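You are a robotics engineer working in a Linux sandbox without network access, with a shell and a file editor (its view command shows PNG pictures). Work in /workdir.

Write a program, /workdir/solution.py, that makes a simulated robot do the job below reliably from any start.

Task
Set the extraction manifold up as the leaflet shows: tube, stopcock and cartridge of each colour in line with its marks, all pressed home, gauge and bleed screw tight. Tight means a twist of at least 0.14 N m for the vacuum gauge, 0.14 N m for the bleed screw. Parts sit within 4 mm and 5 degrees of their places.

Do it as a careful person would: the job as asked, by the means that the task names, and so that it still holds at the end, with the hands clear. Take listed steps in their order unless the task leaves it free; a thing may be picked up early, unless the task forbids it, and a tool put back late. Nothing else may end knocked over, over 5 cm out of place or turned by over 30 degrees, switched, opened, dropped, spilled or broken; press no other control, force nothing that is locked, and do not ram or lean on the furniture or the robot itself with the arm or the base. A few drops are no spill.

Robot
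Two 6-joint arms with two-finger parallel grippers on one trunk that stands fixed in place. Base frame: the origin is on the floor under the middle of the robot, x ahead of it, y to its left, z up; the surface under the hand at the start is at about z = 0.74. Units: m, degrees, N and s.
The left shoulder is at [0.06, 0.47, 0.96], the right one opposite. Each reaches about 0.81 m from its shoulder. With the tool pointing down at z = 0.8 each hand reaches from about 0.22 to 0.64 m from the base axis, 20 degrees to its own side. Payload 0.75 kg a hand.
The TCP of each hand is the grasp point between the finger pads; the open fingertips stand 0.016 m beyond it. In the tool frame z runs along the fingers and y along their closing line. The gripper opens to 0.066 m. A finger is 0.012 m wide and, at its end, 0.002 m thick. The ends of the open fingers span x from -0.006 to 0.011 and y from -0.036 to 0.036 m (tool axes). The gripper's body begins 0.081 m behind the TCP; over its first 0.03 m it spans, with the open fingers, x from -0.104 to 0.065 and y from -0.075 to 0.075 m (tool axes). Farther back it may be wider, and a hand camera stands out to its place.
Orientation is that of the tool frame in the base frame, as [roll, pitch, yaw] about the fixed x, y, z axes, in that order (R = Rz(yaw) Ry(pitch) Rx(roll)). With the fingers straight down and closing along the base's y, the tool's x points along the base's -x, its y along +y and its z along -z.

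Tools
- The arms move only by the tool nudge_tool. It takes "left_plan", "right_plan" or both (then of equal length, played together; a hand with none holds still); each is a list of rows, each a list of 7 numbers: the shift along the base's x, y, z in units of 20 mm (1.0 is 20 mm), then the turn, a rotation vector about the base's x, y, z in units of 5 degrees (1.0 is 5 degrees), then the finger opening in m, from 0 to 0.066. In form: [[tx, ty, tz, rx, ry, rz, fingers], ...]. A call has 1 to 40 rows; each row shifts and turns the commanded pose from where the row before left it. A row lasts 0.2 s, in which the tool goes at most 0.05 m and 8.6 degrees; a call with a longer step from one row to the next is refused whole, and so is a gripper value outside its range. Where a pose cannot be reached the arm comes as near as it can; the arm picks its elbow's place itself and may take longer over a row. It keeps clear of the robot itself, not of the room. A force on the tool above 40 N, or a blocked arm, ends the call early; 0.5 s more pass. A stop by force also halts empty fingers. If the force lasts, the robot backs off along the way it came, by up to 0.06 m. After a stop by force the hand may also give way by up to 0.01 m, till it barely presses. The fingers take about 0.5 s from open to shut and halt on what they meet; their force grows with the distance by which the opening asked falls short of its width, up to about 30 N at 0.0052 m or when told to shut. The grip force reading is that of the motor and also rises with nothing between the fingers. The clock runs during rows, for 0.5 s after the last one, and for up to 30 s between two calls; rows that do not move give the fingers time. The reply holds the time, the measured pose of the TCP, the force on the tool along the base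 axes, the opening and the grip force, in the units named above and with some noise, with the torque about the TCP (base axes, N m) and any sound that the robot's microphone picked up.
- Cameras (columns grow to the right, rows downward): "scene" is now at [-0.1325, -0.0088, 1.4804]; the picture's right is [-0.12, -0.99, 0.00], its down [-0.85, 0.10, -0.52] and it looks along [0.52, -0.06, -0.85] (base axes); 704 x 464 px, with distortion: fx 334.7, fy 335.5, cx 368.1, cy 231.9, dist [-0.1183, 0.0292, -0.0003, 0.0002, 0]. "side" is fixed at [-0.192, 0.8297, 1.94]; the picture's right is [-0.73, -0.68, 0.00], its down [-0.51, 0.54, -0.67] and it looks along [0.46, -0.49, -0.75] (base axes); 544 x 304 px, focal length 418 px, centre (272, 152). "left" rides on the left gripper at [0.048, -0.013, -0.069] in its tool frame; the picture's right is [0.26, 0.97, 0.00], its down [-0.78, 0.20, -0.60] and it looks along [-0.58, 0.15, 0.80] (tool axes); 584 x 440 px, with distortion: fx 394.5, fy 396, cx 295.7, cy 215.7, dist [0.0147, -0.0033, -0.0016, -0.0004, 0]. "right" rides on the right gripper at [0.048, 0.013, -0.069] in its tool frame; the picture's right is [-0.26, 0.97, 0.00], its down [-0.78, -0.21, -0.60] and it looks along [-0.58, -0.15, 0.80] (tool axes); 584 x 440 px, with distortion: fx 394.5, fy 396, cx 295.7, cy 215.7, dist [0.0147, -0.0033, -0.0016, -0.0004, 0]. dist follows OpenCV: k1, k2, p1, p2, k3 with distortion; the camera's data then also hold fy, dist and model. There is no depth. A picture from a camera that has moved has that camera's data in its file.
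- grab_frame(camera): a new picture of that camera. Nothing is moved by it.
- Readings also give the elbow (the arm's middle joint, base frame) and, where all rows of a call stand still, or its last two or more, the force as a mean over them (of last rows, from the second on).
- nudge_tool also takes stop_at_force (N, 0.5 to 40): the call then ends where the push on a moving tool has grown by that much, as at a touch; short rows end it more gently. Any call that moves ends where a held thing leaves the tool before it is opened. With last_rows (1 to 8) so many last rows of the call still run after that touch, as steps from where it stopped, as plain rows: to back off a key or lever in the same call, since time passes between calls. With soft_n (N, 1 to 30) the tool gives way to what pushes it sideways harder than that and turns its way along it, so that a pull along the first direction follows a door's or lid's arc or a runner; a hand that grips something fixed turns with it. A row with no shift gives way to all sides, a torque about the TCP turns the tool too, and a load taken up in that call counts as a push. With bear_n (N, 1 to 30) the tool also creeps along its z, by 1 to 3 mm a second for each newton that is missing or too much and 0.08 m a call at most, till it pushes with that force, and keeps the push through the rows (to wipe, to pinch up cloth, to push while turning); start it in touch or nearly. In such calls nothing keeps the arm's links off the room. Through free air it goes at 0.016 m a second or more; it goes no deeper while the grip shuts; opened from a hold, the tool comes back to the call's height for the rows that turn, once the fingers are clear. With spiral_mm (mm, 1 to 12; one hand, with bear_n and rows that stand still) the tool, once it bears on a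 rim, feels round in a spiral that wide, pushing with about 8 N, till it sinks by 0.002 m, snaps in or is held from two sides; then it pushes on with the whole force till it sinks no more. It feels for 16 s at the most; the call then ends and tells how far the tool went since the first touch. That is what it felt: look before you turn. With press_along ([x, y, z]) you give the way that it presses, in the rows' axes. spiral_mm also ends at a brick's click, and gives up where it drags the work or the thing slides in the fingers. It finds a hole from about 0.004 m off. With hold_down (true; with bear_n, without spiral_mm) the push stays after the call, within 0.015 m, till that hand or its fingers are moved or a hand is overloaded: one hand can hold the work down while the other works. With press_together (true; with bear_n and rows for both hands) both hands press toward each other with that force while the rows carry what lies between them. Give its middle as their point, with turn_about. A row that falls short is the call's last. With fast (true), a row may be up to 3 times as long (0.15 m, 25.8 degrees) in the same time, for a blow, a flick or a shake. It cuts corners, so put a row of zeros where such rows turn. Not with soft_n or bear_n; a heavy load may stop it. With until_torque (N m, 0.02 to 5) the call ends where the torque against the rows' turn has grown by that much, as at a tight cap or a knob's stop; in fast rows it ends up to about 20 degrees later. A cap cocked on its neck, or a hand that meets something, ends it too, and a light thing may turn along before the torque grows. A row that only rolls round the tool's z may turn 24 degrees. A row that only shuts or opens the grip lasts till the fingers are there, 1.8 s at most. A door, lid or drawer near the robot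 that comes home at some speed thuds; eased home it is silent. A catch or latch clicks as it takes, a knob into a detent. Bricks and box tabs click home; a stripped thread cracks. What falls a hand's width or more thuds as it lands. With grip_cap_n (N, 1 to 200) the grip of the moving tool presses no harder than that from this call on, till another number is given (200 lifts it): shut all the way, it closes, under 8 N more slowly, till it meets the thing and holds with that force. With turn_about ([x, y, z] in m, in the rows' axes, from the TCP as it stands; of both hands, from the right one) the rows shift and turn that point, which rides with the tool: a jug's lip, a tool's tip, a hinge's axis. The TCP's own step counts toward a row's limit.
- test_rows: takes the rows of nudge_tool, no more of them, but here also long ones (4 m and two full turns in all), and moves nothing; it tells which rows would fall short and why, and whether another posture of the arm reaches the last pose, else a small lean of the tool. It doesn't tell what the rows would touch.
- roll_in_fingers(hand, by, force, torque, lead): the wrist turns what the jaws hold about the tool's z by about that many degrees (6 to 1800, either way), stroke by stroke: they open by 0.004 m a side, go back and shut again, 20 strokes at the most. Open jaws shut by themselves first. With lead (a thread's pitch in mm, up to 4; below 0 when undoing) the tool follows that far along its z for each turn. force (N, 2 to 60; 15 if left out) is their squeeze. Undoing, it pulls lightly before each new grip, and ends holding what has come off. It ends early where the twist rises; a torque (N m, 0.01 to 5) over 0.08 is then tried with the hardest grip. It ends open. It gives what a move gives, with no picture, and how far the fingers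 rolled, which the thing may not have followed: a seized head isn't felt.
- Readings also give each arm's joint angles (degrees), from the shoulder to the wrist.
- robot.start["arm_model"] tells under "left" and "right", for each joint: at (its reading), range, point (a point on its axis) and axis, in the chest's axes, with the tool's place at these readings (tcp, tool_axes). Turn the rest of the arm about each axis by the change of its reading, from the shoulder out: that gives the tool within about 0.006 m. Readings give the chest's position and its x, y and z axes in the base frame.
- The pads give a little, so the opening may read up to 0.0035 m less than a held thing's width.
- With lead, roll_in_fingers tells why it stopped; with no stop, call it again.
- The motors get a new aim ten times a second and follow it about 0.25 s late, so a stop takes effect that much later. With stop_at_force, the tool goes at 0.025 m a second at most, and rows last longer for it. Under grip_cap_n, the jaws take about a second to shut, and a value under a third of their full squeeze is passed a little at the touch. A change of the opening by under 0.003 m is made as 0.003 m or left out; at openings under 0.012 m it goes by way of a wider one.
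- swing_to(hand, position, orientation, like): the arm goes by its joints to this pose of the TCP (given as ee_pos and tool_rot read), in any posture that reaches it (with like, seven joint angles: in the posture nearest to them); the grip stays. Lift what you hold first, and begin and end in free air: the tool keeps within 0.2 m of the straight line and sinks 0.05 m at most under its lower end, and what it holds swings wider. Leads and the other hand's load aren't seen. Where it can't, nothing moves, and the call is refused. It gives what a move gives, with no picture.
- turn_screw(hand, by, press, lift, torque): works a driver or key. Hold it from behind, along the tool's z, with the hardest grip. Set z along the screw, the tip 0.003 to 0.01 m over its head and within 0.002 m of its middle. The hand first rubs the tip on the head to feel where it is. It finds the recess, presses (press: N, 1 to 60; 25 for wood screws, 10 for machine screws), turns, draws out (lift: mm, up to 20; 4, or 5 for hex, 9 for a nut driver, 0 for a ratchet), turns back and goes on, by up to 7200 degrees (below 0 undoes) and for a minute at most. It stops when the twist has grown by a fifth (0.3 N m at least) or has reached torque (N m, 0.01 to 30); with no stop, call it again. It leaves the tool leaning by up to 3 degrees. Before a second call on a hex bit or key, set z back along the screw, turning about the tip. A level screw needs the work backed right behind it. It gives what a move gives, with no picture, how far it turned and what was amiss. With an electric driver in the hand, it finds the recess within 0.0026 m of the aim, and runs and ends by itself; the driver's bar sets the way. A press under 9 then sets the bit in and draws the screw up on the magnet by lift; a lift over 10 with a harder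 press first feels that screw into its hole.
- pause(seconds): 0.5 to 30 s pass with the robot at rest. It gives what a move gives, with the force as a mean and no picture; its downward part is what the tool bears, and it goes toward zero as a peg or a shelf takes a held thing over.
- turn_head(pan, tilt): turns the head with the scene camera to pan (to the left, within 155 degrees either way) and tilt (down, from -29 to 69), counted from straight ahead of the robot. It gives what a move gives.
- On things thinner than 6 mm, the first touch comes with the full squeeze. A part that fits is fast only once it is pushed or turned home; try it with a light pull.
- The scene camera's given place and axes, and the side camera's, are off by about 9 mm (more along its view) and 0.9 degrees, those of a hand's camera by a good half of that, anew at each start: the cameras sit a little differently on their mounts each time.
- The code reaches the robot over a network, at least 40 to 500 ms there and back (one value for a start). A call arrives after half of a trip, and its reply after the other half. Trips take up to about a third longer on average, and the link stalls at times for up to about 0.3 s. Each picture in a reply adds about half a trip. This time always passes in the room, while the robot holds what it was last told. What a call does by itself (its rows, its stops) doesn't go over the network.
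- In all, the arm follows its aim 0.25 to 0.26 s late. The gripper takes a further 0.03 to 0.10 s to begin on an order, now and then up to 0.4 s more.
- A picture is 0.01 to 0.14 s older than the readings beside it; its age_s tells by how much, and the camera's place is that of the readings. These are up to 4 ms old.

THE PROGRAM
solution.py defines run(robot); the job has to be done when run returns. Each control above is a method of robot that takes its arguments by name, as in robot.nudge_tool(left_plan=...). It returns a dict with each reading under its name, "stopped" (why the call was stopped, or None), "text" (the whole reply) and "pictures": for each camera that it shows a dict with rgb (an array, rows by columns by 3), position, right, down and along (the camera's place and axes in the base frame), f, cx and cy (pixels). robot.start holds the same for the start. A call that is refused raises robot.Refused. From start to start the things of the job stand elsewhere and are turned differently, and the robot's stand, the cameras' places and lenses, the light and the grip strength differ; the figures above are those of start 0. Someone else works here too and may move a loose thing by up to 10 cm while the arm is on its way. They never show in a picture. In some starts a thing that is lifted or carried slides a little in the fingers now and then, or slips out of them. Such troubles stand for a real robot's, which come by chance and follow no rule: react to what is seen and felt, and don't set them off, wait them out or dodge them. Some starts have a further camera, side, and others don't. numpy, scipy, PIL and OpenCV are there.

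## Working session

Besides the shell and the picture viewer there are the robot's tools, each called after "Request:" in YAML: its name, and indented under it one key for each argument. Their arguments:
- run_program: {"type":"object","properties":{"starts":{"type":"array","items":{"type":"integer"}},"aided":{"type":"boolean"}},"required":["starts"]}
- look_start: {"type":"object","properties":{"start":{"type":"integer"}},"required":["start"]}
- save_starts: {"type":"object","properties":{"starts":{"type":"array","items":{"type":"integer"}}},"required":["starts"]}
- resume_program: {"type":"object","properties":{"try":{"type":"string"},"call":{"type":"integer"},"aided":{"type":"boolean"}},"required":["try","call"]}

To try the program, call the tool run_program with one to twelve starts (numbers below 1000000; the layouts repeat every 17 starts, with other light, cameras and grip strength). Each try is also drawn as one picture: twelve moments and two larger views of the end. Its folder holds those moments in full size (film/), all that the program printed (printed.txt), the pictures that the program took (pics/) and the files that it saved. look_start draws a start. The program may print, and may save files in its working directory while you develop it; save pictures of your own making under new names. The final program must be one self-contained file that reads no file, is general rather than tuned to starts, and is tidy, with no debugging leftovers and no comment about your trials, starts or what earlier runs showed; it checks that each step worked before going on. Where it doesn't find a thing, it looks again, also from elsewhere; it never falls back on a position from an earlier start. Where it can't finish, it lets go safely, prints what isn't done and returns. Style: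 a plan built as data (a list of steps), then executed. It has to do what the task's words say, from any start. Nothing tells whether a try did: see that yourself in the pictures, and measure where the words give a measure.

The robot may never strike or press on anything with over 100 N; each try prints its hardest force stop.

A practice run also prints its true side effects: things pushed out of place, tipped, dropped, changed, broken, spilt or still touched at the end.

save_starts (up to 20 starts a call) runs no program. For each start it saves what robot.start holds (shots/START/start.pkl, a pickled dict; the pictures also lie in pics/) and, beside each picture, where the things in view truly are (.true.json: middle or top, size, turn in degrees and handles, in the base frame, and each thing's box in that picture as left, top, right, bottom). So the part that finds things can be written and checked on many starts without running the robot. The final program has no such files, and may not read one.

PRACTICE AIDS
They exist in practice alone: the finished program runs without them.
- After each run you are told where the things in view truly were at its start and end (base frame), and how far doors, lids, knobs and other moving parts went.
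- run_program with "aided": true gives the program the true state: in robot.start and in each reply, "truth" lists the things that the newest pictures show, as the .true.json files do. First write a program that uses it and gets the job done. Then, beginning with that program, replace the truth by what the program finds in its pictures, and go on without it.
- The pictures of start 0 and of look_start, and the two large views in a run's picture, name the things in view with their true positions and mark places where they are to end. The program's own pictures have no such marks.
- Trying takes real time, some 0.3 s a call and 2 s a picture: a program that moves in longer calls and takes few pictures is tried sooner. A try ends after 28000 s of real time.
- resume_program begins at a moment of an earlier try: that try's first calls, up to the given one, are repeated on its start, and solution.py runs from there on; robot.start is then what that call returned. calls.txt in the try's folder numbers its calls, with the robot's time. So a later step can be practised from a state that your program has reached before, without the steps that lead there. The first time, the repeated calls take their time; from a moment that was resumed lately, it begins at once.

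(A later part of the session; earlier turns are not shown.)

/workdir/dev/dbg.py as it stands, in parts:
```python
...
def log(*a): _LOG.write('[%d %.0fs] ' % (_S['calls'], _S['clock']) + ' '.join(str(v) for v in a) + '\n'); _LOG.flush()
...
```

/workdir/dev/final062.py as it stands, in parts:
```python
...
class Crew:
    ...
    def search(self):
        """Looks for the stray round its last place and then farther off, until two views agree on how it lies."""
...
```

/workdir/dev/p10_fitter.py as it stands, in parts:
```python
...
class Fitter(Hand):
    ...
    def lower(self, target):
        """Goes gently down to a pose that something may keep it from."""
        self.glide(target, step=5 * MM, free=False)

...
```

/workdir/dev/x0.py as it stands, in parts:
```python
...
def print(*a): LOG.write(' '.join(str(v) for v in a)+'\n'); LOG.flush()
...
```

```bash
cd /workdir/dev; cat > /tmp/st.py <<'E'
import re,glob,sys
run=sys.argv[1]
for f in sorted(glob.glob(f'/workdir/runs/{run}_start*/log.txt')):
    cur=None; out=[]
    for l in open(f):
        m=re.search(r'===== (\w+) (\w+) (\w+) cost \S+ tilt (\S+) head (\S+)',l)
        if m:
            if cur: out.append(cur)
            cur=[f"{m[1]:6s} t{m[4]} h{m[5]}"] if m[2]=='stopcock' else None
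            continue
        if cur is None: continue
        m=re.search(r'\] (over \S+ \S+|load|CHECK lid stopcock) \((\S+) (\S+) (\S+)\|(\S+) (\S+) (\S+)\)',l)
        if m: cur.append(f"{m[1][0]}{float(m[7]):+.1f}/z{m[4]}")
        m=re.search(r'TRUE \w+ stopcock in lid .* yaw (\S+) tilts',l)
        if m: cur.append(f"[{float(m[1]):+.0f}]")
        m=re.search(r'\] (TOP|PUSH) (\d+) (\w+)',l)
        if m: cur.append(f"{m[1]}{m[2]}{m[3][0]}")
        if 'heard: snap' in l and 'snap_in' in l: cur.append('SNAP')
        if 'STOP' in l or 'force' in l.lower() and 'stop' in l.lower() and 'stopcock' not in l: cur.append('!')
    if cur: out.append(cur)
    print(f)
    for c in out: print('  ',' '.join(c))
E
python /tmp/st.py 066; grep -h "press_top" /workdir/runs/066_start*/log.txt | grep push | cut -c1-170 | head -70
```

```text
/workdir/runs/066_start147/log.txt
   red    t10 h90 o-0.1/z11.6 [+1] l-0.8/z1.9 [+1] [+1] C-0.6/z1.0 [+1] ! TOP22T C-0.6/z0.1 [+1]
   yellow t0 h90 o-0.0/z13.8 [+0] l-0.8/z0.7 [+0] [+0] C-1.4/z1.0 [-1] TOP22T C-1.6/z0.1 [-1]
   green  t0 h90 o-0.1/z12.4 [+0] l-0.5/z0.8 [+0] [+0] C+0.0/z0.7 [+1] TOP22T C+0.0/z0.1 [+1]
   purple t0 h90 o+0.0/z12.7 l-0.1/z1.4 C+1.6/z1.1 TOP22T C+1.4/z0.4
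   blue   t0 h90 o+0.0/z12.4 [+1] l-0.7/z7.2 [+1] PUSH10F l-1.3/z1.1 [+0] PUSH5F l-0.1/z1.1 [+1] [+1] C+0.1/z1.2 [+0] ! TOP22T C-0.7/z-0.1 [-1]
/workdir/runs/066_start150/log.txt
   red    t20 h90 o-0.1/z11.8 [+0] l+0.0/z1.9 [+0] [+0] C-0.8/z1.4 [-1] TOP22T C-0.2/z0.6 [+0]
   yellow t10 h100 o+0.0/z11.8 [+0] l-0.0/z1.0 [-1] [-1] C-1.5/z1.3 [-1] TOP22T C-1.9/z0.6 [-1]
   green  t10 h100 o-0.3/z12.7 [+0] l-0.2/z0.7 [+0] [+0] C-0.4/z1.1 [+0] TOP22T C-0.3/z0.3 [+0]
   blue   t0 h90 o+0.0/z11.7 [+0] l-0.1/z0.4 [+0] [+0] C+1.6/z1.0 [+2] ! TOP22T C+1.8/z0.3 [+2]
   purple t0 h90 o-0.2/z11.8 l+0.2/z1.2 C+0.7/z1.2 ! TOP22T C+0.6/z0.4
/workdir/runs/066_start152/log.txt
   red    t10 h100 o+0.1/z11.8 [+1] l-0.6/z1.4 [-1] [-1] C-0.5/z1.2 [+0] ! TOP22T C-0.7/z0.2 [+1]
   yellow t10 h100 o+0.5/z12.1 [+1] l-0.4/z0.7 [-1] [-1] C-0.9/z0.8 [+0] TOP22T C-0.8/z0.2 [+0]
   green  t0 h100 o+0.0/z12.3 [+0] l-0.0/z0.8 [+0] [+0] C-0.4/z0.7 [+0] TOP22T C-1.6/z-0.3 [-1]
   blue   t0 h100 o-0.2/z11.6 [+0] l+0.1/z4.4 [+0] PUSH10F l-0.2/z-0.6 [+0] [+0] C-0.8/z0.8 [+0] TOP22T C+0.0/z-0.2 [+0]
   purple t0 h100 o-0.2/z11.6 l-0.8/z0.9 C-0.4/z0.4 TOP22T C-0.7/z0.0
/workdir/runs/066_start155/log.txt
   red    t10 h100 o+0.1/z10.7 [+0] l-0.4/z6.6 [-1] PUSH10F l-0.2/z1.5 [-1] [-1] C-2.6/z0.7 [-3] ! TOP22T C-0.7/z-0.2 [-3]
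   yellow t0 h100 o-0.2/z9.7 [+0] l-0.8/z0.1 [+0] [+0] C-0.7/z0.5 [+0] ! TOP22T C-1.0/z-0.4 [-1]
   green  t0 h100 o+0.1/z11.1 [+0] l-0.1/z0.3 [+0] [+0] C+0.0/z0.3 [+0] TOP22T C+0.4/z-0.5 [+0]
   blue   t0 h90 o-0.0/z9.8 [+0] l+0.3/z5.7 [+0] PUSH10F l+0.1/z0.2 [+0] [+0] C+1.0/z0.5 [+1] TOP22T C+0.7/z-0.1 [+0]
   purple t0 h100 o-0.1/z10.4 l-0.1/z6.9 PUSH10F l-0.0/z1.3 C-0.8/z0.5 TOP22T C-1.2/z-0.2
/workdir/runs/066_start157/log.txt
   red    t0 h90 o+0.2/z10.5 [-1] l-0.1/z0.6 [-1] [-1] C-0.7/z0.8 [-1] ! TOP22T C-0.7/z0.1 [+0]
   yellow t0 h90 o-0.2/z11.3 [+1] l-0.4/z0.7 [+0] [+0] C-0.6/z0.9 [-1] TOP22T C+0.0/z0.1 [-1]
   green  t0 h100 o+0.1/z11.2 [+0] l+0.1/z0.9 [+0] [+0] C-0.0/z0.5 [+0] TOP22T C-0.0/z-0.1 [+0]
   blue   t0 h90 o-0.3/z12.4 [-1] l-0.2/z0.2 [+0] [+0] C+0.5/z0.8 [+0] TOP22T C+0.5/z0.1 [+0]
   purple t0 h90 o-0.3/z11.8 l+0.4/z6.6 PUSH10F l-0.9/z1.2 C+0.5/z0.8 ! TOP22T C-0.1/z0.2
/workdir/runs/066_start158/log.txt
   red    t35 h90 o+0.3/z10.9 [+0] l+0.1/z1.3 [+0] [+0] C-1.1/z1.9 [+0] TOP22T C+0.0/z0.7 [-1]
   yellow t28 h90 o-0.3/z11.6 [+0] l-0.2/z1.1 [+0] [+0] C-0.4/z1.3 [+0] TOP22T C+0.0/z0.2 [+0]
   green  t20 h100 o-0.2/z12.9 [+0] l+0.1/z0.9 [+0] [+0] C-0.0/z1.2 [+0] TOP22T C+0.1/z0.3 [+0]
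   blue   t20 h90 o-0.2/z11.9 [+0] l-0.2/z0.9 [+0] [+0] C-0.1/z1.0 [+0] TOP22T C+0.8/z0.2 [+2]
   purple t10 h100 o-0.1/z11.6 l-1.4/z1.0 PUSH5F l-0.2/z0.9 C-0.1/z1.2 TOP22T C+0.2/z0.5
/workdir/runs/066_start159/log.txt
   red    t20 h100 o+0.2/z10.5 [+0] l-0.6/z1.4 [-1] [-1] C-1.5/z1.5 [-1] TOP22T C-1.8/z0.9 [-2]
   yellow t10 h100 o-0.1/z13.2 [+0] l-0.7/z0.6 [+0] [+0] C-1.0/z0.9 [+0] TOP22T C-1.0/z0.6 [+0]
   green  t10 h100 o-0.1/z11.8 [+0] l-0.0/z0.8 [+0] [+0] C-0.4/z0.9 [+0] ! TOP22T C-0.1/z0.7 [+0]
   blue   t10 h90 o+0.0/z10.6 [+0] l-0.2/z0.2 [+0] [+0] C-0.3/z1.2 [+0] TOP22T C+0.3/z0.6 [+0]
   purple t0 h90 o+0.1/z10.5 l+0.0/z1.0 C+0.5/z1.3 TOP22T C+0.5/z0.6
/workdir/runs/066_start160/log.txt
   red    t20 h90 o-0.3/z11.9 [+0] l+0.0/z1.3 [+0] [+0] C-0.6/z1.9 [+0] TOP22T C-0.1/z0.7 [+0]
   yellow t20 h90 o-0.3/z12.0 [+0] l-0.4/z1.0 [+0] [+0] C-0.3/z1.3 [+0] TOP22T C-0.3/z0.5 [+0]
   green  t10 h100 o-0.2/z11.6 [-1] l-0.4/z0.4 [-1] [-1] C+5.3/z1.3 [+6] TOP22T C+5.4/z0.3 [+6]
   blue   t10 h90 o+0.1/z12.2 [+0] l-0.3/z5.1 [+0] PUSH10F l-0.8/z0.1 [+0] [+0] C-0.7/z1.3 [+0] TOP22T C-0.1/z0.4 [+0]
   purple t10 h90 o-0.2/z12.8 l-0.6/z1.0 C-0.7/z1.5 TOP22T C-1.3/z0.4
/workdir/runs/066_start162/log.txt
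   red    t10 h100 o+0.2/z14.1 [+0] l-0.7/z1.6 [+0] [+0] C-0.9/z1.2 [+0] TOP22T C-0.6/z0.2 [+0]
   yellow t10 h90 o-0.1/z12.1 [+1] l+0.3/z0.8 [+2] [+2] C+0.6/z0.9 [+2] TOP22T C+0.5/z0.4 [+2]
   green  t0 h90 o+0.0/z9.9 [+1] l+0.1/z0.7 [+1] [+1] C-0.5/z1.2 [+1] ! TOP22T C-0.2/z0.4 [+1]
   blue   t0 h90 o+0.1/z12.5 [+1] l-0.4/z4.8 [+0] PUSH10F l-0.4/z-0.1 [+1] [+1] C+0.3/z1.2 [+1] ! TOP22T C+0.4/z0.2 [+1]
   purple t0 h90 o+0.1/z11.4 l+0.1/z1.2 C+0.4/z0.8 ! TOP22T C+0.7/z0.5
/workdir/runs/066_start166/log.txt
   red    t35 h90 o+0.1/z11.8 [+0] l-0.6/z1.7 [+0] [+0] C-2.0/z1.8 [-2] TOP22T C-0.2/z1.0 [-1]
   yellow t20 h90 o-0.2/z11.9 [+0] l-0.4/z0.7 [+0] [+0] C-1.6/z1.4 [-1] TOP22T C-1.6/z0.4 [-1]
   green  t10 h100 o-0.6/z12.2 [+0] l-0.1/z1.2 [+0] [+0] C-1.7/z0.5 [-2] TOP22T C-1.8/z0.2 [-2]
   blue   t0 h90 o-0.0/z12.3 [+0] l+0.4/z0.4 [+0] [+0] C+0.6/z0.4 [+0] ! TOP22T C+0.1/z0.2 [+0]
   purple t0 h90 o+0.3/z12.3 l-0.1/z0.6 C+0.4/z0.8 TOP22T C+0.0/z0.2
[127 290s]     nudge r 6 push<press_top<insert<deliver  F [-0.2 -1.6  1.4] w0.0 z905.2 heard: snap stopped in row 6 (right hand): the force on the tool passed its limit a
[159 339s]     nudge r 6 push<press_top<insert<deliver  F [ 3.4  6.4 34. ] w0.0 z903.2 heard: snap
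[190 386s]     nudge r 6 push<press_top<insert<deliver  F [-3.8 -6.6 31.2] w0.0 z902.8 heard: snap
[224 437s]     nudge r 6 push<press_top<insert<deliver  F [ 7.2  7.8 36.2] w0.0 z902.4 heard: snap
[259 492s]     nudge r 6 push<press_top<insert<deliver  F [-4.  -6.5 -1.3] w0.0 z903.1 heard: snap stopped in row 6 (right hand): the force on the tool passed its limit a
[106 277s]     nudge r 6 push<press_top<insert<deliver  F [ 3.2  7.9 32.7] w0.0 z904.5 heard: snap
[138 334s]     nudge r 6 push<press_top<insert<deliver  F [-4.5 -4.9 29.4] w0.0 z903.7 heard: snap
[169 386s]     nudge r 6 push<press_top<insert<deliver  F [ 2.4  4.2 34.3] w0.0 z903.6 heard: snap
[204 445s]     nudge r 6 push<press_top<insert<deliver  F [-2.5 -3.1 -0.4] w0.0 z902.7 heard: snap stopped in row 6 (right hand): the force on the tool passed its limit a
[240 503s]     nudge r 6 push<press_top<insert<deliver  F [ 0.3 -0.4  0.5] w0.0 z902.3 heard: snap stopped in row 6 (right hand): the force on the tool passed its limit a
[108 277s]     nudge r 6 push<press_top<insert<deliver  F [-2.9 -6.1 -1.7] w0.0 z901.3 heard: snap stopped in row 6 (right hand): the force on the tool passed its limit a
[138 327s]     nudge r 6 push<press_top<insert<deliver  F [ 0.7  1.3 33. ] w0.0 z900.8 heard: snap
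[172 381s]     nudge r 6 push<press_top<insert<deliver  F [ 3.   5.8 35.3] w0.0 z898.8 heard: snap
[204 435s]     nudge r 6 push<press_top<insert<deliver  F [ 1.2  1.3 35.5] w0.0 z898.8 heard: snap
[237 487s]     nudge r 6 push<press_top<insert<deliver  F [ 5.1  4.6 34.3] w0.0 z899.0 heard: snap
[115 246s]     nudge r 6 push<press_top<insert<deliver  F [-2.  -3.  -0.3] w0.0 z901.6 heard: snap stopped in row 6 (right hand): the force on the tool passed its limit a
[149 292s]     nudge r 6 push<press_top<insert<deliver  F [-0.9 -1.2  1. ] w0.0 z901.5 heard: snap stopped in row 6 (right hand): the force on the tool passed its limit a
[179 332s]     nudge r 6 push<press_top<insert<deliver  F [-0.5 -0.1 28.7] w0.0 z901.2 heard: snap
[212 377s]     nudge r 6 push<press_top<insert<deliver  F [ 3.1  5.6 35. ] w0.0 z901.2 heard: snap
[244 419s]     nudge r 6 push<press_top<insert<deliver  F [ 2.   3.6 36. ] w0.0 z901.1 heard: snap
[105 233s]     nudge r 6 push<press_top<insert<deliver  F [3.1 5.9 1.8] w0.0 z903.0 heard: snap stopped in row 6 (right hand): the force on the tool passed its limit at 4
[135 278s]     nudge r 6 push<press_top<insert<deliver  F [ 1.6  2.5 34.8] w0.0 z903.0 heard: snap
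[165 322s]     nudge r 6 push<press_top<insert<deliver  F [ 3.1  5.4 35.5] w0.0 z902.7 heard: snap
[197 371s]     nudge r 6 push<press_top<insert<deliver  F [ 2.   3.9 36.2] w0.0 z902.8 heard: snap
[234 421s]     nudge r 6 push<press_top<insert<deliver  F [-2.4 -0.6 -0.8] w0.0 z902.7 heard: snap stopped in row 6 (right hand): the force on the tool passed its limit a
[139 315s]     nudge r 6 push<press_top<insert<deliver  F [-0.3  5.5 33. ] w0.0 z901.5 heard: snap
[173 367s]     nudge r 6 push<press_top<insert<deliver  F [ -5.8 -10.2  24.1] w0.0 z902.5 heard: snap
[205 412s]     nudge r 6 push<press_top<insert<deliver  F [ 0.4  2.  30.8] w0.0 z903.1 heard: snap
[239 461s]     nudge r 6 push<press_top<insert<deliver  F [-3.  -2.  26.5] w0.0 z903.0 heard: snap
[271 506s]     nudge r 6 push<press_top<insert<deliver  F [-5.7 -6.  30. ] w0.0 z902.8 heard: snap
[111 295s]     nudge r 6 push<press_top<insert<deliver  F [-0.7 -0.5 33.9] w0.0 z902.0 heard: snap
[144 356s]     nudge r 6 push<press_top<insert<deliver  F [ -9.2 -14.9  24.3] w0.0 z902.4 heard: snap
[176 415s]     nudge r 6 push<press_top<insert<deliver  F [1.9 3.2 0.8] w0.0 z902.3 heard: snap stopped in row 6 (right hand): the force on the tool passed its limit at 4
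[207 473s]     nudge r 6 push<press_top<insert<deliver  F [ 0.   1.5 33.5] w0.0 z901.9 heard: snap
[241 533s]     nudge r 6 push<press_top<insert<deliver  F [ 0.1  0.6 35.4] w0.0 z901.8 heard: snap
[109 269s]     nudge r 6 push<press_top<insert<deliver  F [ 1.2  2.5 32.2] w0.0 z904.8 heard: snap
[139 320s]     nudge r 6 push<press_top<insert<deliver  F [-4.  -5.2 29.1] w0.0 z904.3 heard: snap
[171 371s]     nudge r 6 push<press_top<insert<deliver  F [ 1.9  3.1 32.8] w0.0 z903.1 heard: snap
[203 424s]     nudge r 6 push<press_top<insert<deliver  F [ 2.2  1.7 32.3] w0.0 z903.0 heard: snap
[234 474s]     nudge r 6 push<press_top<insert<deliver  F [ 2.6  2.1 32. ] w0.0 z902.5 heard: snap
[113 270s]     nudge r 6 push<press_top<insert<deliver  F [-3.1 -4.  30.2] w0.0 z901.8 heard: snap
[143 320s]     nudge r 6 push<press_top<insert<deliver  F [-0.1  0.4 29.1] w0.0 z902.0 heard: snap
[173 368s]     nudge r 6 push<press_top<insert<deliver  F [-3.  -4.2 -0.8] w0.0 z901.4 heard: snap stopped in row 6 (right hand): the force on the tool passed its limit a
[205 421s]     nudge r 6 push<press_top<insert<deliver  F [-2.8 -4.4 -1.6] w0.0 z901.4 heard: snap stopped in row 6 (right hand): the force on the tool passed its limit a
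[240 475s]     nudge r 6 push<press_top<insert<deliver  F [-3.1 -0.9 -1.2] w0.0 z901.3 heard: snap stopped in row 6 (right hand): the force on the tool passed its limit a
[106 243s]     nudge r 6 push<press_top<insert<deliver  F [-3.3  1.3 30.7] w0.0 z900.4 heard: snap
[136 287s]     nudge r 6 push<press_top<insert<deliver  F [ 0.3  1.6 32.7] w0.0 z902.6 heard: snap
[171 333s]     nudge r 6 push<press_top<insert<deliver  F [ 0.   1.8 34.4] w0.0 z903.0 heard: snap
[202 376s]     nudge r 6 push<press_top<insert<deliver  F [-4.8 -6.8 -2. ] w0.0 z903.1 heard: snap stopped in row 6 (right hand): the force on the tool passed its limit a
[232 415s]     nudge r 6 push<press_top<insert<deliver  F [-1.8 -1.5 32.6] w0.0 z902.6 heard: snap
```

```bash
cd /workdir/dev; cat p5_arm.py; grep -n "stopcock" p*.py | grep -v p10_ | cut -c1-200
```

```text
# ----------------------------------------------------------------------------------------------
# The arms
# ----------------------------------------------------------------------------------------------

WIDEST = 0.066
# Its weight lets each joint sag below its command, and friction leaves it some play about that.
SAG = np.radians([0.0, -0.9, -0.5, 0.0, 0.1, 0.0])
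PLAY = np.radians([0.14, 1.2, 0.25, 0.17, 0.3, 0.15])
SAG_DOUBT = np.radians([0.08, 0.4, 0.3, 0.3, 0.3, 0.1])
STIFFNESS = np.degrees([3.3, 3.3, 4.9, 2.0, 2.0, 2.0])
# How much the end of a move scatters, and how far off the command may be after a call led by force.
SCATTER = np.r_[[0.7 * MM] * 3, np.radians([0.14] * 3)]
AIM_DOUBT = np.r_[[8 * MM] * 3, np.radians([1.0] * 3)]


def spin(axis, angle):
    return turn(np.eye(3)[axis] * angle)


def heading_of(tool):
    return np.degrees(np.arctan2(-tool[0, 1], tool[1, 1]))


class Linkage:
    """The geometry of an arm: waist, shoulder, elbow and a spherical wrist. Its limits leave a margin, and
    keep the wrist from flipping over."""

    def __init__(self, start, side):
        model = start["arm_model"][side]
        points = np.array(model["point"])
        self.shoulder = np.array(start["chest position"]) + points[1]
        self.upper, self.fore, self.hand = np.linalg.norm(
            np.diff([points[1], points[3], points[5], model["tcp"]], axis=0), axis=1)
        self.crank = np.arccos((points[3] - points[1])[2] / self.upper) * np.sign(
            np.cross(UP, points[3] - points[1]) @ model["axis"][1]) - np.radians(model["at"][1])
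        self.limits = np.radians(np.delete(model["range"], 2, 0) + np.array([8, -8]))
        self.limits[3], self.limits[4, 0] = np.radians((-120, 120)), np.radians(10)

    def tool(self, joints):
        waist = spin(2, joints[0])
        upper, fore = waist @ spin(1, joints[1] + self.crank), waist @ spin(1, joints[1] + joints[2])
        rotation = fore @ spin(2, joints[3]) @ spin(1, joints[4]) @ spin(2, joints[5])
        return pose(self.shoulder + self.upper * upper[:, 2] + self.fore * fore[:, 2] + self.hand * rotation[:, 2],
                    rotation)

    def stretch(self, tools):
        """The wrist's distance from the shoulder, as a share of the most there can be."""
        wrists = tools[..., :3, 3] - self.hand * tools[..., :3, 2]
        return np.linalg.norm(wrists - self.shoulder, axis=-1) / (self.upper + self.fore)

    def excess(self, joints):
        """How far each joint is beyond its limits."""
        return joints - np.clip(joints, *self.limits.T)

    def joints(self, tool):
        x, y, z = tool[:3, 3] - self.hand * tool[:3, 2] - self.shoulder
        distance = min(np.sqrt(x * x + y * y + z * z), 0.998 * (self.upper + self.fore))
        slope = np.arctan2(np.hypot(x, y), z)
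        upper = slope - np.arccos((distance ** 2 + self.upper ** 2 - self.fore ** 2) / (2 * distance * self.upper))
        fore = slope + np.arccos((distance ** 2 + self.fore ** 2 - self.upper ** 2) / (2 * distance * self.fore))
        waist = np.arctan2(y, x)
        wrist = (spin(2, waist) @ spin(1, fore)).T @ tool[:3, :3]
        return np.array([waist, upper - self.crank, fore - upper + self.crank, np.arctan2(wrist[1, 2], wrist[0, 2]),
                         np.arccos(np.clip(wrist[2, 2], -1, 1)), np.arctan2(wrist[2, 1], -wrist[2, 0])])

    def jacobian(self, joints):
        base = self.tool(joints)
        moved = [self.tool(joints + 1e-5 * axis) for axis in np.eye(6)]
        steps = [np.r_[m[:3, 3] - base[:3, 3], turn_vector(m[:3, :3] @ base[:3, :3].T)] for m in moved]
        return np.array(steps).T / 1e-5

    def route(self, start, end):
        """Poses from start to end: on a straight line if the joints allow it, and else by the joints."""
        line = self.between(start, end, 20 * MM)
        joints = np.array([self.joints(tool) for tool in [start] + line])
        if np.abs(self.excess(joints)).max() < np.radians(2) and np.abs(np.diff(joints, axis=0)).max() < np.radians(20):
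            return [start] + line
        count = int(np.abs(joints[-1] - joints[0]).max() / np.radians(4)) + 2
        return [self.tool(between) for between in np.linspace(joints[0], joints[-1], count)]

    def between(self, start, end, step):
        """Poses from start to end, turning the way round that the wrist allows."""
        rolled = self.joints(end) - self.joints(start)
        swing = np.degrees(rolled[0] - rolled[5])
        swing = np.radians(swing + wrap(heading_of(end) - heading_of(start) - swing))
        rest = turn_vector(spin(2, -swing) @ end[:3, :3] @ start[:3, :3].T)
        shift = end[:3, 3] - start[:3, 3]
        count = int(max(np.linalg.norm(shift), 0.27 * np.hypot(swing, np.linalg.norm(rest))) / step) + 1
        return [pose(start[:3, 3] + t * shift, spin(2, t * swing) @ turn(t * rest) @ start[:3, :3])
                for t in np.arange(1, count + 1) / count]


class Arm:
    """Moves one arm to poses. Its joints stand off their readings by offsets, and its shoulder off its
    given place by a shift. A Kalman filter follows the sag and the play of the joints, and the error in
    what it takes the standing command to be."""

    def __init__(self, robot, side):
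        self.robot, self.side = robot, side
        self.linkage = Linkage(robot.start, side)
        self.offsets, self.shift, self.snapped = np.zeros(6), np.zeros(3), False
        self.drags = []
        self.note(robot.start)
        self.opening, self.sag, self.play = WIDEST, SAG, PLAY
        self.doubt = np.diag(np.r_[SAG_DOUBT, 0.3 * PLAY, np.zeros(6)] ** 2)
        self.forget_aim()

    def note(self, reply):
        rotation = Rotation.from_euler("xyz", reply[self.side + "_tool_rot"], degrees=True).as_matrix()
        self.joints = self.linkage.joints(pose(reply[self.side + "_ee_pos"] + self.shift, rotation)) + self.offsets
        self.tool = self.linkage.tool(self.joints)
        self.width, self.reply = reply[self.side + "_grip_width"], reply
        self.listen(reply)
        return reply

    def listen(self, reply):
        self.snapped = self.snapped or "snap" in reply.get("text", "")

    def correct(self, offsets, shift):
        self.sag = self.sag - (offsets - self.offsets)
        self.linkage.shoulder = self.linkage.shoulder + shift - self.shift
        self.aim = pose(shift - self.shift) @ self.aim
        self.offsets, self.shift = offsets, shift
        self.note(self.reply)

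    def forget_aim(self):
        """For when the robot has moved its command by itself."""
        self.aim = self.linkage.tool(self.joints + self.sag)
        self.doubt[12:], self.doubt[:, 12:] = 0, 0
        self.doubt[12:, 12:] = np.diag(AIM_DOUBT ** 2)

    def send(self, aims, **options):
        """Commands one pose after the other; returns why the robot stopped, if it did."""
        rows = []
        for aim in aims:
            shift, swing = aim[:3, 3] - self.aim[:3, 3], turn_vector(aim[:3, :3] @ self.aim[:3, :3].T)
            parts = int(max(np.linalg.norm(shift) / 0.048, np.degrees(np.linalg.norm(swing)) / 8.3)) + 1
            rows += [[*map(float, np.r_[shift / 0.02, np.degrees(swing) / 5] / parts), self.opening]] * parts
            self.aim = aim
        for first in range(0, len(rows), 40):
            reply = self.note(self.robot.nudge_tool(**{self.side + "_plan": rows[first:first + 40]}, **options))
            if reply["stopped"] or "out of reach" in reply["text"]:
                self.forget_aim()
                return reply["stopped"] or "out of reach"
        return None

    def glide(self, *targets, step=25 * MM, free=True, **options):
        """Goes through the targets on straight lines. In free air the miss at the end is learnt from."""
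        path = [self.tool]
        for target in targets:
            path += self.linkage.between(path[-1], target, step)
        began, last, way, aims = self.joints, self.joints, np.zeros(6), []
        for joints in map(self.linkage.joints, path[1:]):
            moving = np.abs(joints - last) > np.radians(0.06)
            way = np.where(moving, np.sign(joints - last), way)
            if not aims:
                aims.append(self.linkage.tool(last + self.sag + 0.8 * way * self.play))
            last = np.where(moving, joints, last)
            aims.append(self.linkage.tool(last + self.sag + way * self.play))
        stopped = self.send(aims + aims[-1:], **options)
        change = min(np.abs(self.joints - began).max() / np.radians(40), 1)
        self.doubt[:12, :12] += np.diag(np.r_[SAG_DOUBT, 0.2 * PLAY] ** 2) * (change ** 2 + 0.003)
        self.drags += [self.support] * free
        if free and not stopped and not self.resting:
            moved = self.joints - began
            self._learn(np.where(way, way, np.sign(moved) * (np.abs(moved) > np.radians(0.2))))
        return stopped

    @property
    def support(self):
        return self.reply[self.side + "_contact_force"][2]

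    @property
    def resting(self):
        """Whether more than the friction of its joints holds the hand up."""
        return self.support > 5 + max(5, np.percentile(self.drags, 80))

    def _learn(self, way):
        """A joint that has just moved stands at one end of its play."""
        known, to_joints = way != 0, np.linalg.inv(self.linkage.jacobian(self.joints))
        slopes = np.hstack([np.eye(6), np.diag(way), -to_joints])[known]
        surprise = (self.linkage.joints(self.aim) - self.joints - self.sag - way * self.play)[known]
        noise = (to_joints * SCATTER ** 2) @ to_joints.T + np.eye(6) * np.radians(0.07) ** 2
        gain = self.doubt @ slopes.T @ np.linalg.inv(slopes @ self.doubt @ slopes.T + noise[np.ix_(known, known)])
        sag, play, shift, swing = np.split(gain @ surprise, [6, 12, 15])
        self.doubt = self.doubt - gain @ slopes @ self.doubt
        self.sag, self.play = self.sag + sag, np.clip(self.play + play, 0.2 * PLAY, 3 * PLAY)
        self.aim = pose(self.aim[:3, 3] + shift, turn(swing) @ self.aim[:3, :3])

    def miss(self, target, point=(0, 0, 0)):
        """How far a point of the tool is from where the target puts it; height counts half, and a
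        degree as a millimetre."""
        swing = np.degrees(np.linalg.norm(turn_vector(target[:3, :3] @ self.tool[:3, :3].T)))
        return max(np.linalg.norm((apply(target, point) - apply(self.tool, point)) * (1, 1, 0.5)), swing * MM)

    def go(self, *targets, within=2 * MM, step=25 * MM, point=(0, 0, 0)):
        """Glides through the targets and corrects until the last one is met."""
        for attempt in range(6):
            if attempt and (self.resting or self.miss(targets[-1], point) < within):
                break
            stopped = self.glide(*(targets[-1:] if attempt else targets), step=step)
            if stopped:
                raise Trouble(f"the {self.side} arm was stopped: {stopped}")

    def grip(self, opening, **options):
        self.opening = float(np.clip(opening, 0, WIDEST))
        self.send([self.aim], **options)

    def flex(self, force):
        """How far the joints give when the tool pushes straight down with a force."""
        return -force * self.linkage.jacobian(self.joints)[2] / STIFFNESS

    def push(self, tool, force):
        """Moves a little way to a pose and leans down there with a force, the shoulder leading."""
        joints = self.linkage.joints(tool)
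        way = np.sign(joints - self.joints) * (np.abs(joints - self.joints) > np.radians(0.1))
        way[1] = 1
        return self.send([self.linkage.tool(joints + self.sag + way * self.play + self.flex(share * force))
                          for share in (0, 0, 0.35, 0.7, 1, 1)])

    def ease(self):
        self.send([self.linkage.tool(self.joints + self.sag - 0.3 * self.play * np.eye(6)[1])] * 2)

    def roll(self, angles, force=0.0, **options):
        """Rolls the wrist clockwise through the angles; returns whether it was stopped, and the twist it feels."""
        joints = self.linkage.joints(self.aim) + self.flex(force)
        stopped = self.send([self.linkage.tool(joints + np.eye(6)[5] * np.radians(a)) for a in angles], **options)
        return stopped, -np.dot(self.reply[self.side + "_torque"], self.tool[:3, 2])
p11_crew.py:5:PHASES = (("carrier",), ("tube",), ("lid", "gauge", "bleed screw", "stopcock", "cartridge"))
p11_crew.py:303:    ("press the stopcocks home", Crew.fit, "stopcock"),
p12_strays.py:154:STRAY_HEIGHTS = {"tube": (63, 48, 25), "cartridge": (58, 46, 25), "stopcock": (31,), "gauge": (26,),
p4_things.py:9:SEATS = {"tube": 4, "gauge": THREAD_START, "bleed screw": THREAD_START, "stopcock": 42, "cartridge": 70}
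p4_things.py:10:BANDS = {"tube": 62, "cartridge": 59, "stopcock": 17}
p4_things.py:20:    """The inverse of seat_at; only a stopcock has a direction."""
p4_things.py:21:    return seat[0, 3] / MM, seat[2, 3] / MM, yaw_of(seat) * (part.kind == "stopcock")
p4_things.py:34:        return Cylinder(x, 0, diameter, z + bottom, z + top, look, trust * (z <= SEATS["stopcock"]))
p4_things.py:42:    if part.kind == "stopcock":
p4_things.py:190:RACKS = {"tube": (190, 44, 30, 4, 17.5), "cartridge": (190, 44, 34, 4, 17.5), "stopcock": (190, 48, 16, 8, 5),
p7_hand.py:18:SPINS, SWINGS = {"stopcock": (-22, 22, -45, 45, -68, 68)}, (-20, 20, -40, 40, -60, 60)
p8_racks.py:34:    if kind == "stopcock":
p8_racks.py:51:        guesses = [(kind, angle) for kind in self.kinds for angle in (0, 180)[:1 + (kind in ("stopcock", "screw"))]]
p9_plan.py:15:    "stopcock": Handling(29, 12, 23, (90, 80, 100, 73, 107, 65, 115, -90, -73, -107), (0, 10, 20, 28, 35, 42), 8),
p9_plan.py:19:# How much further than usual the pads go past a stopcock's axis, to keep off its handle.
p9_plan.py:21:# What a grip costs in which the stopcock hides its handle from the hand's camera, and from how many degrees
p9_plan.py:22:# off square a finger meets the handle, and turns it, if the stopcock slides up between the pads.
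p9_plan.py:32:             "gauge": CLOSED_TANK[:1], "bleed screw": CLOSED_TANK, "stopcock": CLOSED_TANK,
p9_plan.py:56:            if kind == "stopcock":
```

```bash
cd /workdir/dev; cat p7_hand.py | head -170; sed -n 1,75p p9_plan.py
```

```text
# ----------------------------------------------------------------------------------------------
# The hands: arms that see
# ----------------------------------------------------------------------------------------------

STRETCH, MOVED = 0.975, 15 * MM
# What the robot keeps its hands out of: its base, and a radius round each arm's pedestal.
BASE_FRONT, BASE_TOP, PEDESTAL = 0.168, 0.835, 0.12
PAD = np.array([2, 0, 6]) * MM
# Slack of a fit (mm, degrees) and its searches (pixels): before the arm's errors are known, at the first
# look after a long way, and at a look soon after another.
ROUGH_LOOK = {"slack": (12, 12, 6, 2, 2, 4), "searches": (48, 16, 6, 4)}
FIRST_LOOK = {"slack": (8, 8, 2, 0.5, 0.5, 3), "searches": (32, 10, 6, 4)}
NEXT_LOOK = {"slack": (1.5, 1.5, 1.2, 0.3, 0.3, 0.5), "searches": (14, 6, 4)}
# The same for a load that has kept its place in the fingers, and for one that has slid.
HELD = {"slack": (2, 1.2, 2, 1.2, 3, 6), "searches": (16, 6, 4)}
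SLID = {"slack": (5, 1.2, 8, 1.2, 10, 10), "searches": (56, 16, 6, 4)}
# The angles by which a kind of part may have spun round its own axis unnoticed, and any load between the pads.
SPINS, SWINGS = {"stopcock": (-22, 22, -45, 45, -68, 68)}, (-20, 20, -40, 40, -60, 60)
# A thing in the hand: its pose in the tool's axes, as last seen and as it was taken.
Load = namedtuple("Load", "model grip taken spins", defaults=[()])


@lru_cache
def hand_points(opening):
    """Points all over the fingers and the front of the gripper, in the tool's axes."""
    points = []
    for z in np.arange(16, -61, -5.0):
        half, thick = min(5 + 0.28 * (16 - z), 17.6) + 10 * (z < -32), min(1.7 + 0.436 * (16 - z), 26)
        middle = max(3.5 - 0.078 * (16 - z), 0)
        points += [(middle + x, side * (opening / MM / 2 + y), z)
                   for side in (1, -1) for x in (-half, 0, half) for y in (0.1 * (16 - z), thick)]
    rail = [(x, z) for x in (-22, 0, 22) for z in (-75, -100)]
    camera = (35, -78), (48, -70), (61, -71), (68, -87)
    housing = (-40, -87), (-60, -92), (-80, -95), (-105, -97), (-120, -120)
    for profile, half in ((rail, 77), (camera, 32), (housing, 28), (((-42, -145), (42, -145)), 42)):
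        points += [(x, y, z) for x, z in profile for y in np.linspace(-half, half, half // 6)]
    return np.array(points) * MM


def stretch_cost(stretch):
    return sum(weight * np.maximum(excess, 0) ** 2
               for weight, excess in ((30, stretch - 0.9), (300, stretch - 0.945), (10, 0.42 - stretch)))


def sound(fit):
    """Whether a fit is borne out all round, or else mostly, with the thing just where it was expected."""
    if fit.support > 0.6 and np.linalg.norm(fit.change[:3]) < (6 if fit.support > 0.75 else 2) * MM:
        return fit.weakest > 0.1 and fit.doubt < 3 * MM
    return fit.support > 0.45 and fit.weakest > 0.25 and fit.doubt < 2.5 * MM


def likeliest(fits):
    """The first of the fits, unless another is clearly better."""
    return max(fits, key=lambda fit: fit.support + 0.1 * (fit is fits[0]))


class Hand(Arm):
    """An arm with a camera, which keeps the map up to date."""

    def __init__(self, robot, side, bench):
        super().__init__(robot, side)
        self.bench = bench
        self.load = None
        self.mount, self.bench_colour, self.mount_support = None, None, 0.0
        self.calibrate(robot.start["pictures"][side])

    def calibrate(self, data):
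        """Learns from a picture of the open fingers how the camera really sits on the hand."""
        picture = Picture(data)
        picture.frame = inverse(self.tool) @ picture.frame
        fit = Fit(picture, fingers(WIDEST), [], np.eye(4), (8, 8, 8, 0.7, 0.7, 0.7), searches=(64, 24, 8, 4))
        if fit.support >= self.mount_support:
            self.mount, self.bench_colour = inverse(fit.frame) @ picture.frame, picture.bench
            self.mount_support = fit.support

    def stretch(self, targets):
        return self.linkage.stretch(np.asarray(targets))

    def distance(self, frame):
        return np.linalg.norm(frame[:3, 3] - self.linkage.shoulder)

    def bearing(self, place):
        """The heading from the shoulder to a place."""
        x, y = place[:2] - self.linkage.shoulder[:2]
        return np.degrees(np.arctan2(y, x))

    # Seeing

    def grab(self):
        reply = self.robot.grab_frame(camera=self.side)
        self.listen(reply)
        return reply["pictures"][self.side]

    def picture(self):
        return Picture(self.grab(), self.tool @ self.mount, self.bench_colour)

    def scene(self, without):
        """What the camera may see besides one model."""
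        scene = [(fingers(self.width), self.tool)]
        scene += [(t.model, t.frame) for t in self.bench.things if np.linalg.norm((t.frame - self.tool)[:3, 3]) < 0.55]
        if self.load:
            scene.append((self.load.model, self.tool @ self.load.grip))
        return [(model, frame) for model, frame in scene if model is not without]

    def find(self, picture, thing, focus=(0, 0, 0), manner=FIRST_LOOK, others=()):
        """The fit of a thing at its place on the map or else some way from it, if there is a sound one. The
        edges of a row of marks or parts also fit one step along the row, but their colours don't."""
        others = self.scene(thing.model) + list(others)

        def true(fit):
            return sound(fit) and (fit.support > 0.85 or not miscoloured(picture, thing.model, fit.frame, others))

        fits = [Fit(picture, thing.model, others, thing.frame, pivot=focus, **manner)]
        if thing is self.bench.stray:
            return fits[0] if sound(fits[0]) or fits[0].weakest > 0.55 else None
        if fits[0].support < 0.8 or not true(fits[0]):
            guesses = search_bench(picture, kinds_in(picture), thing.probes, thing.frame[:2, 3], (0.12, 0.12),
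                                   yaw_of(thing.frame) + np.arange(-30, 31, 3), 3 * MM, base=thing.frame[2, 3])
            manner = dict(manner, searches=FIRST_LOOK["searches"])
            fits += [Fit(picture, thing.model, others, guess, pivot=focus, **manner) for _, guess in guesses]
        fits = [fit for fit in fits if true(fit)]
        return likeliest(fits) if fits else None

    def settle(self, thing, seen, focus=(0, 0, 0)):
        """Moves a thing on the map to where it is seen, and tells how far that is. Its height is known,
        and corrects the hand's."""
        was, now, swing = apply(thing.frame, focus), apply(seen, focus), yaw_of(seen @ inverse(thing.frame))
        self.correct(self.offsets, self.shift + UP * (was - now)[2])
        thing.move_to(planar(*now[:2], swing, was[2]) @ pose(-was) @ thing.frame)
        return np.linalg.norm((now - was)[:2]) + 0.1 * abs(np.radians(swing))

    def glance(self, thing, focus):
        """Follows the load in the hand, and a thing if it shows well where the map has it. Returns the fit."""
        picture = self.picture()
        if self.load:
            self.regard_load(picture)
        fit = Fit(picture, thing.model, self.scene(thing.model), thing.frame, pivot=focus, **NEXT_LOOK)
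        if sound(fit):
            self.settle(thing, fit.frame, focus)
            picture.frame = self.tool @ self.mount
        return fit

    def look(self, thing, focus=(0, 0, 0), first=False):
        """Places the thing anew on the map, and the load in the hand, from one picture, which it returns."""
        if first:
            picture = self.picture()
            if self.load:
                self.regard_load(picture)
        else:
            fit = self.glance(thing, focus)
            picture = fit.matches.picture
            if sound(fit) or fit.matches.count < 100:
                return picture
        fit = self.find(picture, thing, focus)
        if not fit:
            raise Lost(thing)
        if self.settle(thing, fit.frame, focus) > MOVED:
            raise Moved(f"the {thing.name} has moved")
        picture.frame = self.tool @ self.mount
        return picture

    def regard_load(self, picture):
        """Sees how the load sits now; it can slide and turn in the plane of the pads, and roll between them.
        Tells whether it was made out."""
        model, grip, taken, spins = self.load

        def fit_at(guess, manner):
            return Fit(picture, model, self.scene(model), self.tool @ guess, pivot=apply(inverse(guess), PAD),
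                       axes=spin(2, np.radians(heading_of(inverse(guess)))), **manner)

# ----------------------------------------------------------------------------------------------
# Choosing grasps, and where the tank should stand
# ----------------------------------------------------------------------------------------------

# How high a thing is taken, how wide it is there and how far the fingers open for it (mm); from which
# sides (None if it is round) and with what tilts; how high over its seat it meets the mouth (mm).
Handling = namedtuple("Handling", "height width opening headings tilts entry")
HANDLING = {
    "carrier": Handling(53, 38, 56, (0, 180), (0, 8, 16, 24, -8, -16, -24), 89),
    "carrier's edge": Handling(0, 5, 24, (0, 180), (0, 15, 30, -15), 0),
    "tube": Handling(67, 16, 25, None, (0, 8, 16, 24), 47),
    "lid": Handling(51, 26, 44, (0, 180), (0, 10, 20, 30, -10, -20, -30), 27),
    "gauge": Handling(30, 40, 54, None, (0, 10, 20, 30, 40, 48), 1.5),
    "bleed screw": Handling(26, 25.4, 40, None, (0, 10, 20, 30, 40, 48), 1.5),
    "stopcock": Handling(29, 12, 23, (90, 80, 100, 73, 107, 65, 115, -90, -73, -107), (0, 10, 20, 28, 35, 42), 8),
    "cartridge": Handling(58, 15.6, 26, None, (0, 10, 20, 28, 35, 42, 49, 56), 8),
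}
HOVER = 30 * MM
# How much further than usual the pads go past a stopcock's axis, to keep off its handle.
OFF_HANDLE = 2.5 * MM
# What a grip costs in which the stopcock hides its handle from the hand's camera, and from how many degrees
# off square a finger meets the handle, and turns it, if the stopcock slides up between the pads.
HIDDEN_HANDLE, SKEW = 0.75, 22
# Where the open tank may be taken by a wall: x, y, heading, the most tilt, and what a metre of way costs there.
Wall = namedtuple("Wall", "x y heading tilt price")
LONG_WALLS = [Wall(x * way, y, 90 - 90 * way, 40 if x == -100 else 28, 1 + abs(x) / 25)
              for x in (-100, -55, 0, 55, 100) for y in (-36, 36) for way in (1, -1)]
END_WALLS = [Wall(x, 0, heading, 40, 7) for x in (-137, 137) for heading in (90, -90)]
# The tank as it is when each kind of part is fetched: boxes of some length, width and height (mm).
CLOSED_TANK = (300, 78, 112), (272, 36, 146)
TANK_BULK = {"carrier": [(296, 94, TANK_RIM)], "tube": [(280, 78, TANK_RIM)], "lid": [(280, 78, TANK_RIM)],
             "gauge": CLOSED_TANK[:1], "bleed screw": CLOSED_TANK, "stopcock": CLOSED_TANK,
             "cartridge": (*CLOSED_TANK, (156, 20, 211))}
WALL_HEIGHT, REGRASP = 88, 0.3
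# What a plan costs, whether it takes the tank the other way round, and its first move, if it has one.
Move = namedtuple("Move", "cost turned hand wall frames")


def held_at(point, heading, tilt):
    """The tool's pose when its pads hold the point (mm)."""
    return tool_pose(np.array(point) * MM, heading, tilt) @ pose(-PAD)


def opening_for(kind, start=np.eye(4)):
    """How far the fingers open for a thing; wider if they are to swivel it into a start pose as they shut."""
    return min(round(HANDLING[kind].opening + 0.011 * lean_of(start) ** 2) * MM, WIDEST)


def grips_for(kind):
    """The tool's poses in a thing's axes, each with a cost for being awkward."""
    handling = HANDLING[kind]
    for heading in handling.headings or (0,):
        for tilt in handling.tilts:
            grip, awkward = held_at((0, 0, handling.height), heading, tilt), 0.15 * (tilt / 40) ** 2 + 0.05 * (tilt < 0)
            awkward += ramp(tilt, 35, 60) ** 2
            if kind == "stopcock":
                awkward += 0.3 * ((abs(heading) - 90) / SKEW) ** 4
                if heading > 0:
                    grip = pose(apply(planar(0, 0, heading), (OFF_HANDLE, 0, 0))) @ grip
                else:
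                    awkward += HIDDEN_HANDLE
            yield grip, awkward


class Stands:
    """Places and directions that a thing may have on the bench, as arrays that broadcast."""

    def __init__(self, x, y, yaw, limit=STRETCH):
        self.x, self.y, self.yaw, self.limit = x, y, yaw, limit

    @classmethod
    def at(cls, frame):
        return cls(*frame[:2, 3], yaw_of(frame))

    def place(self, point):
```

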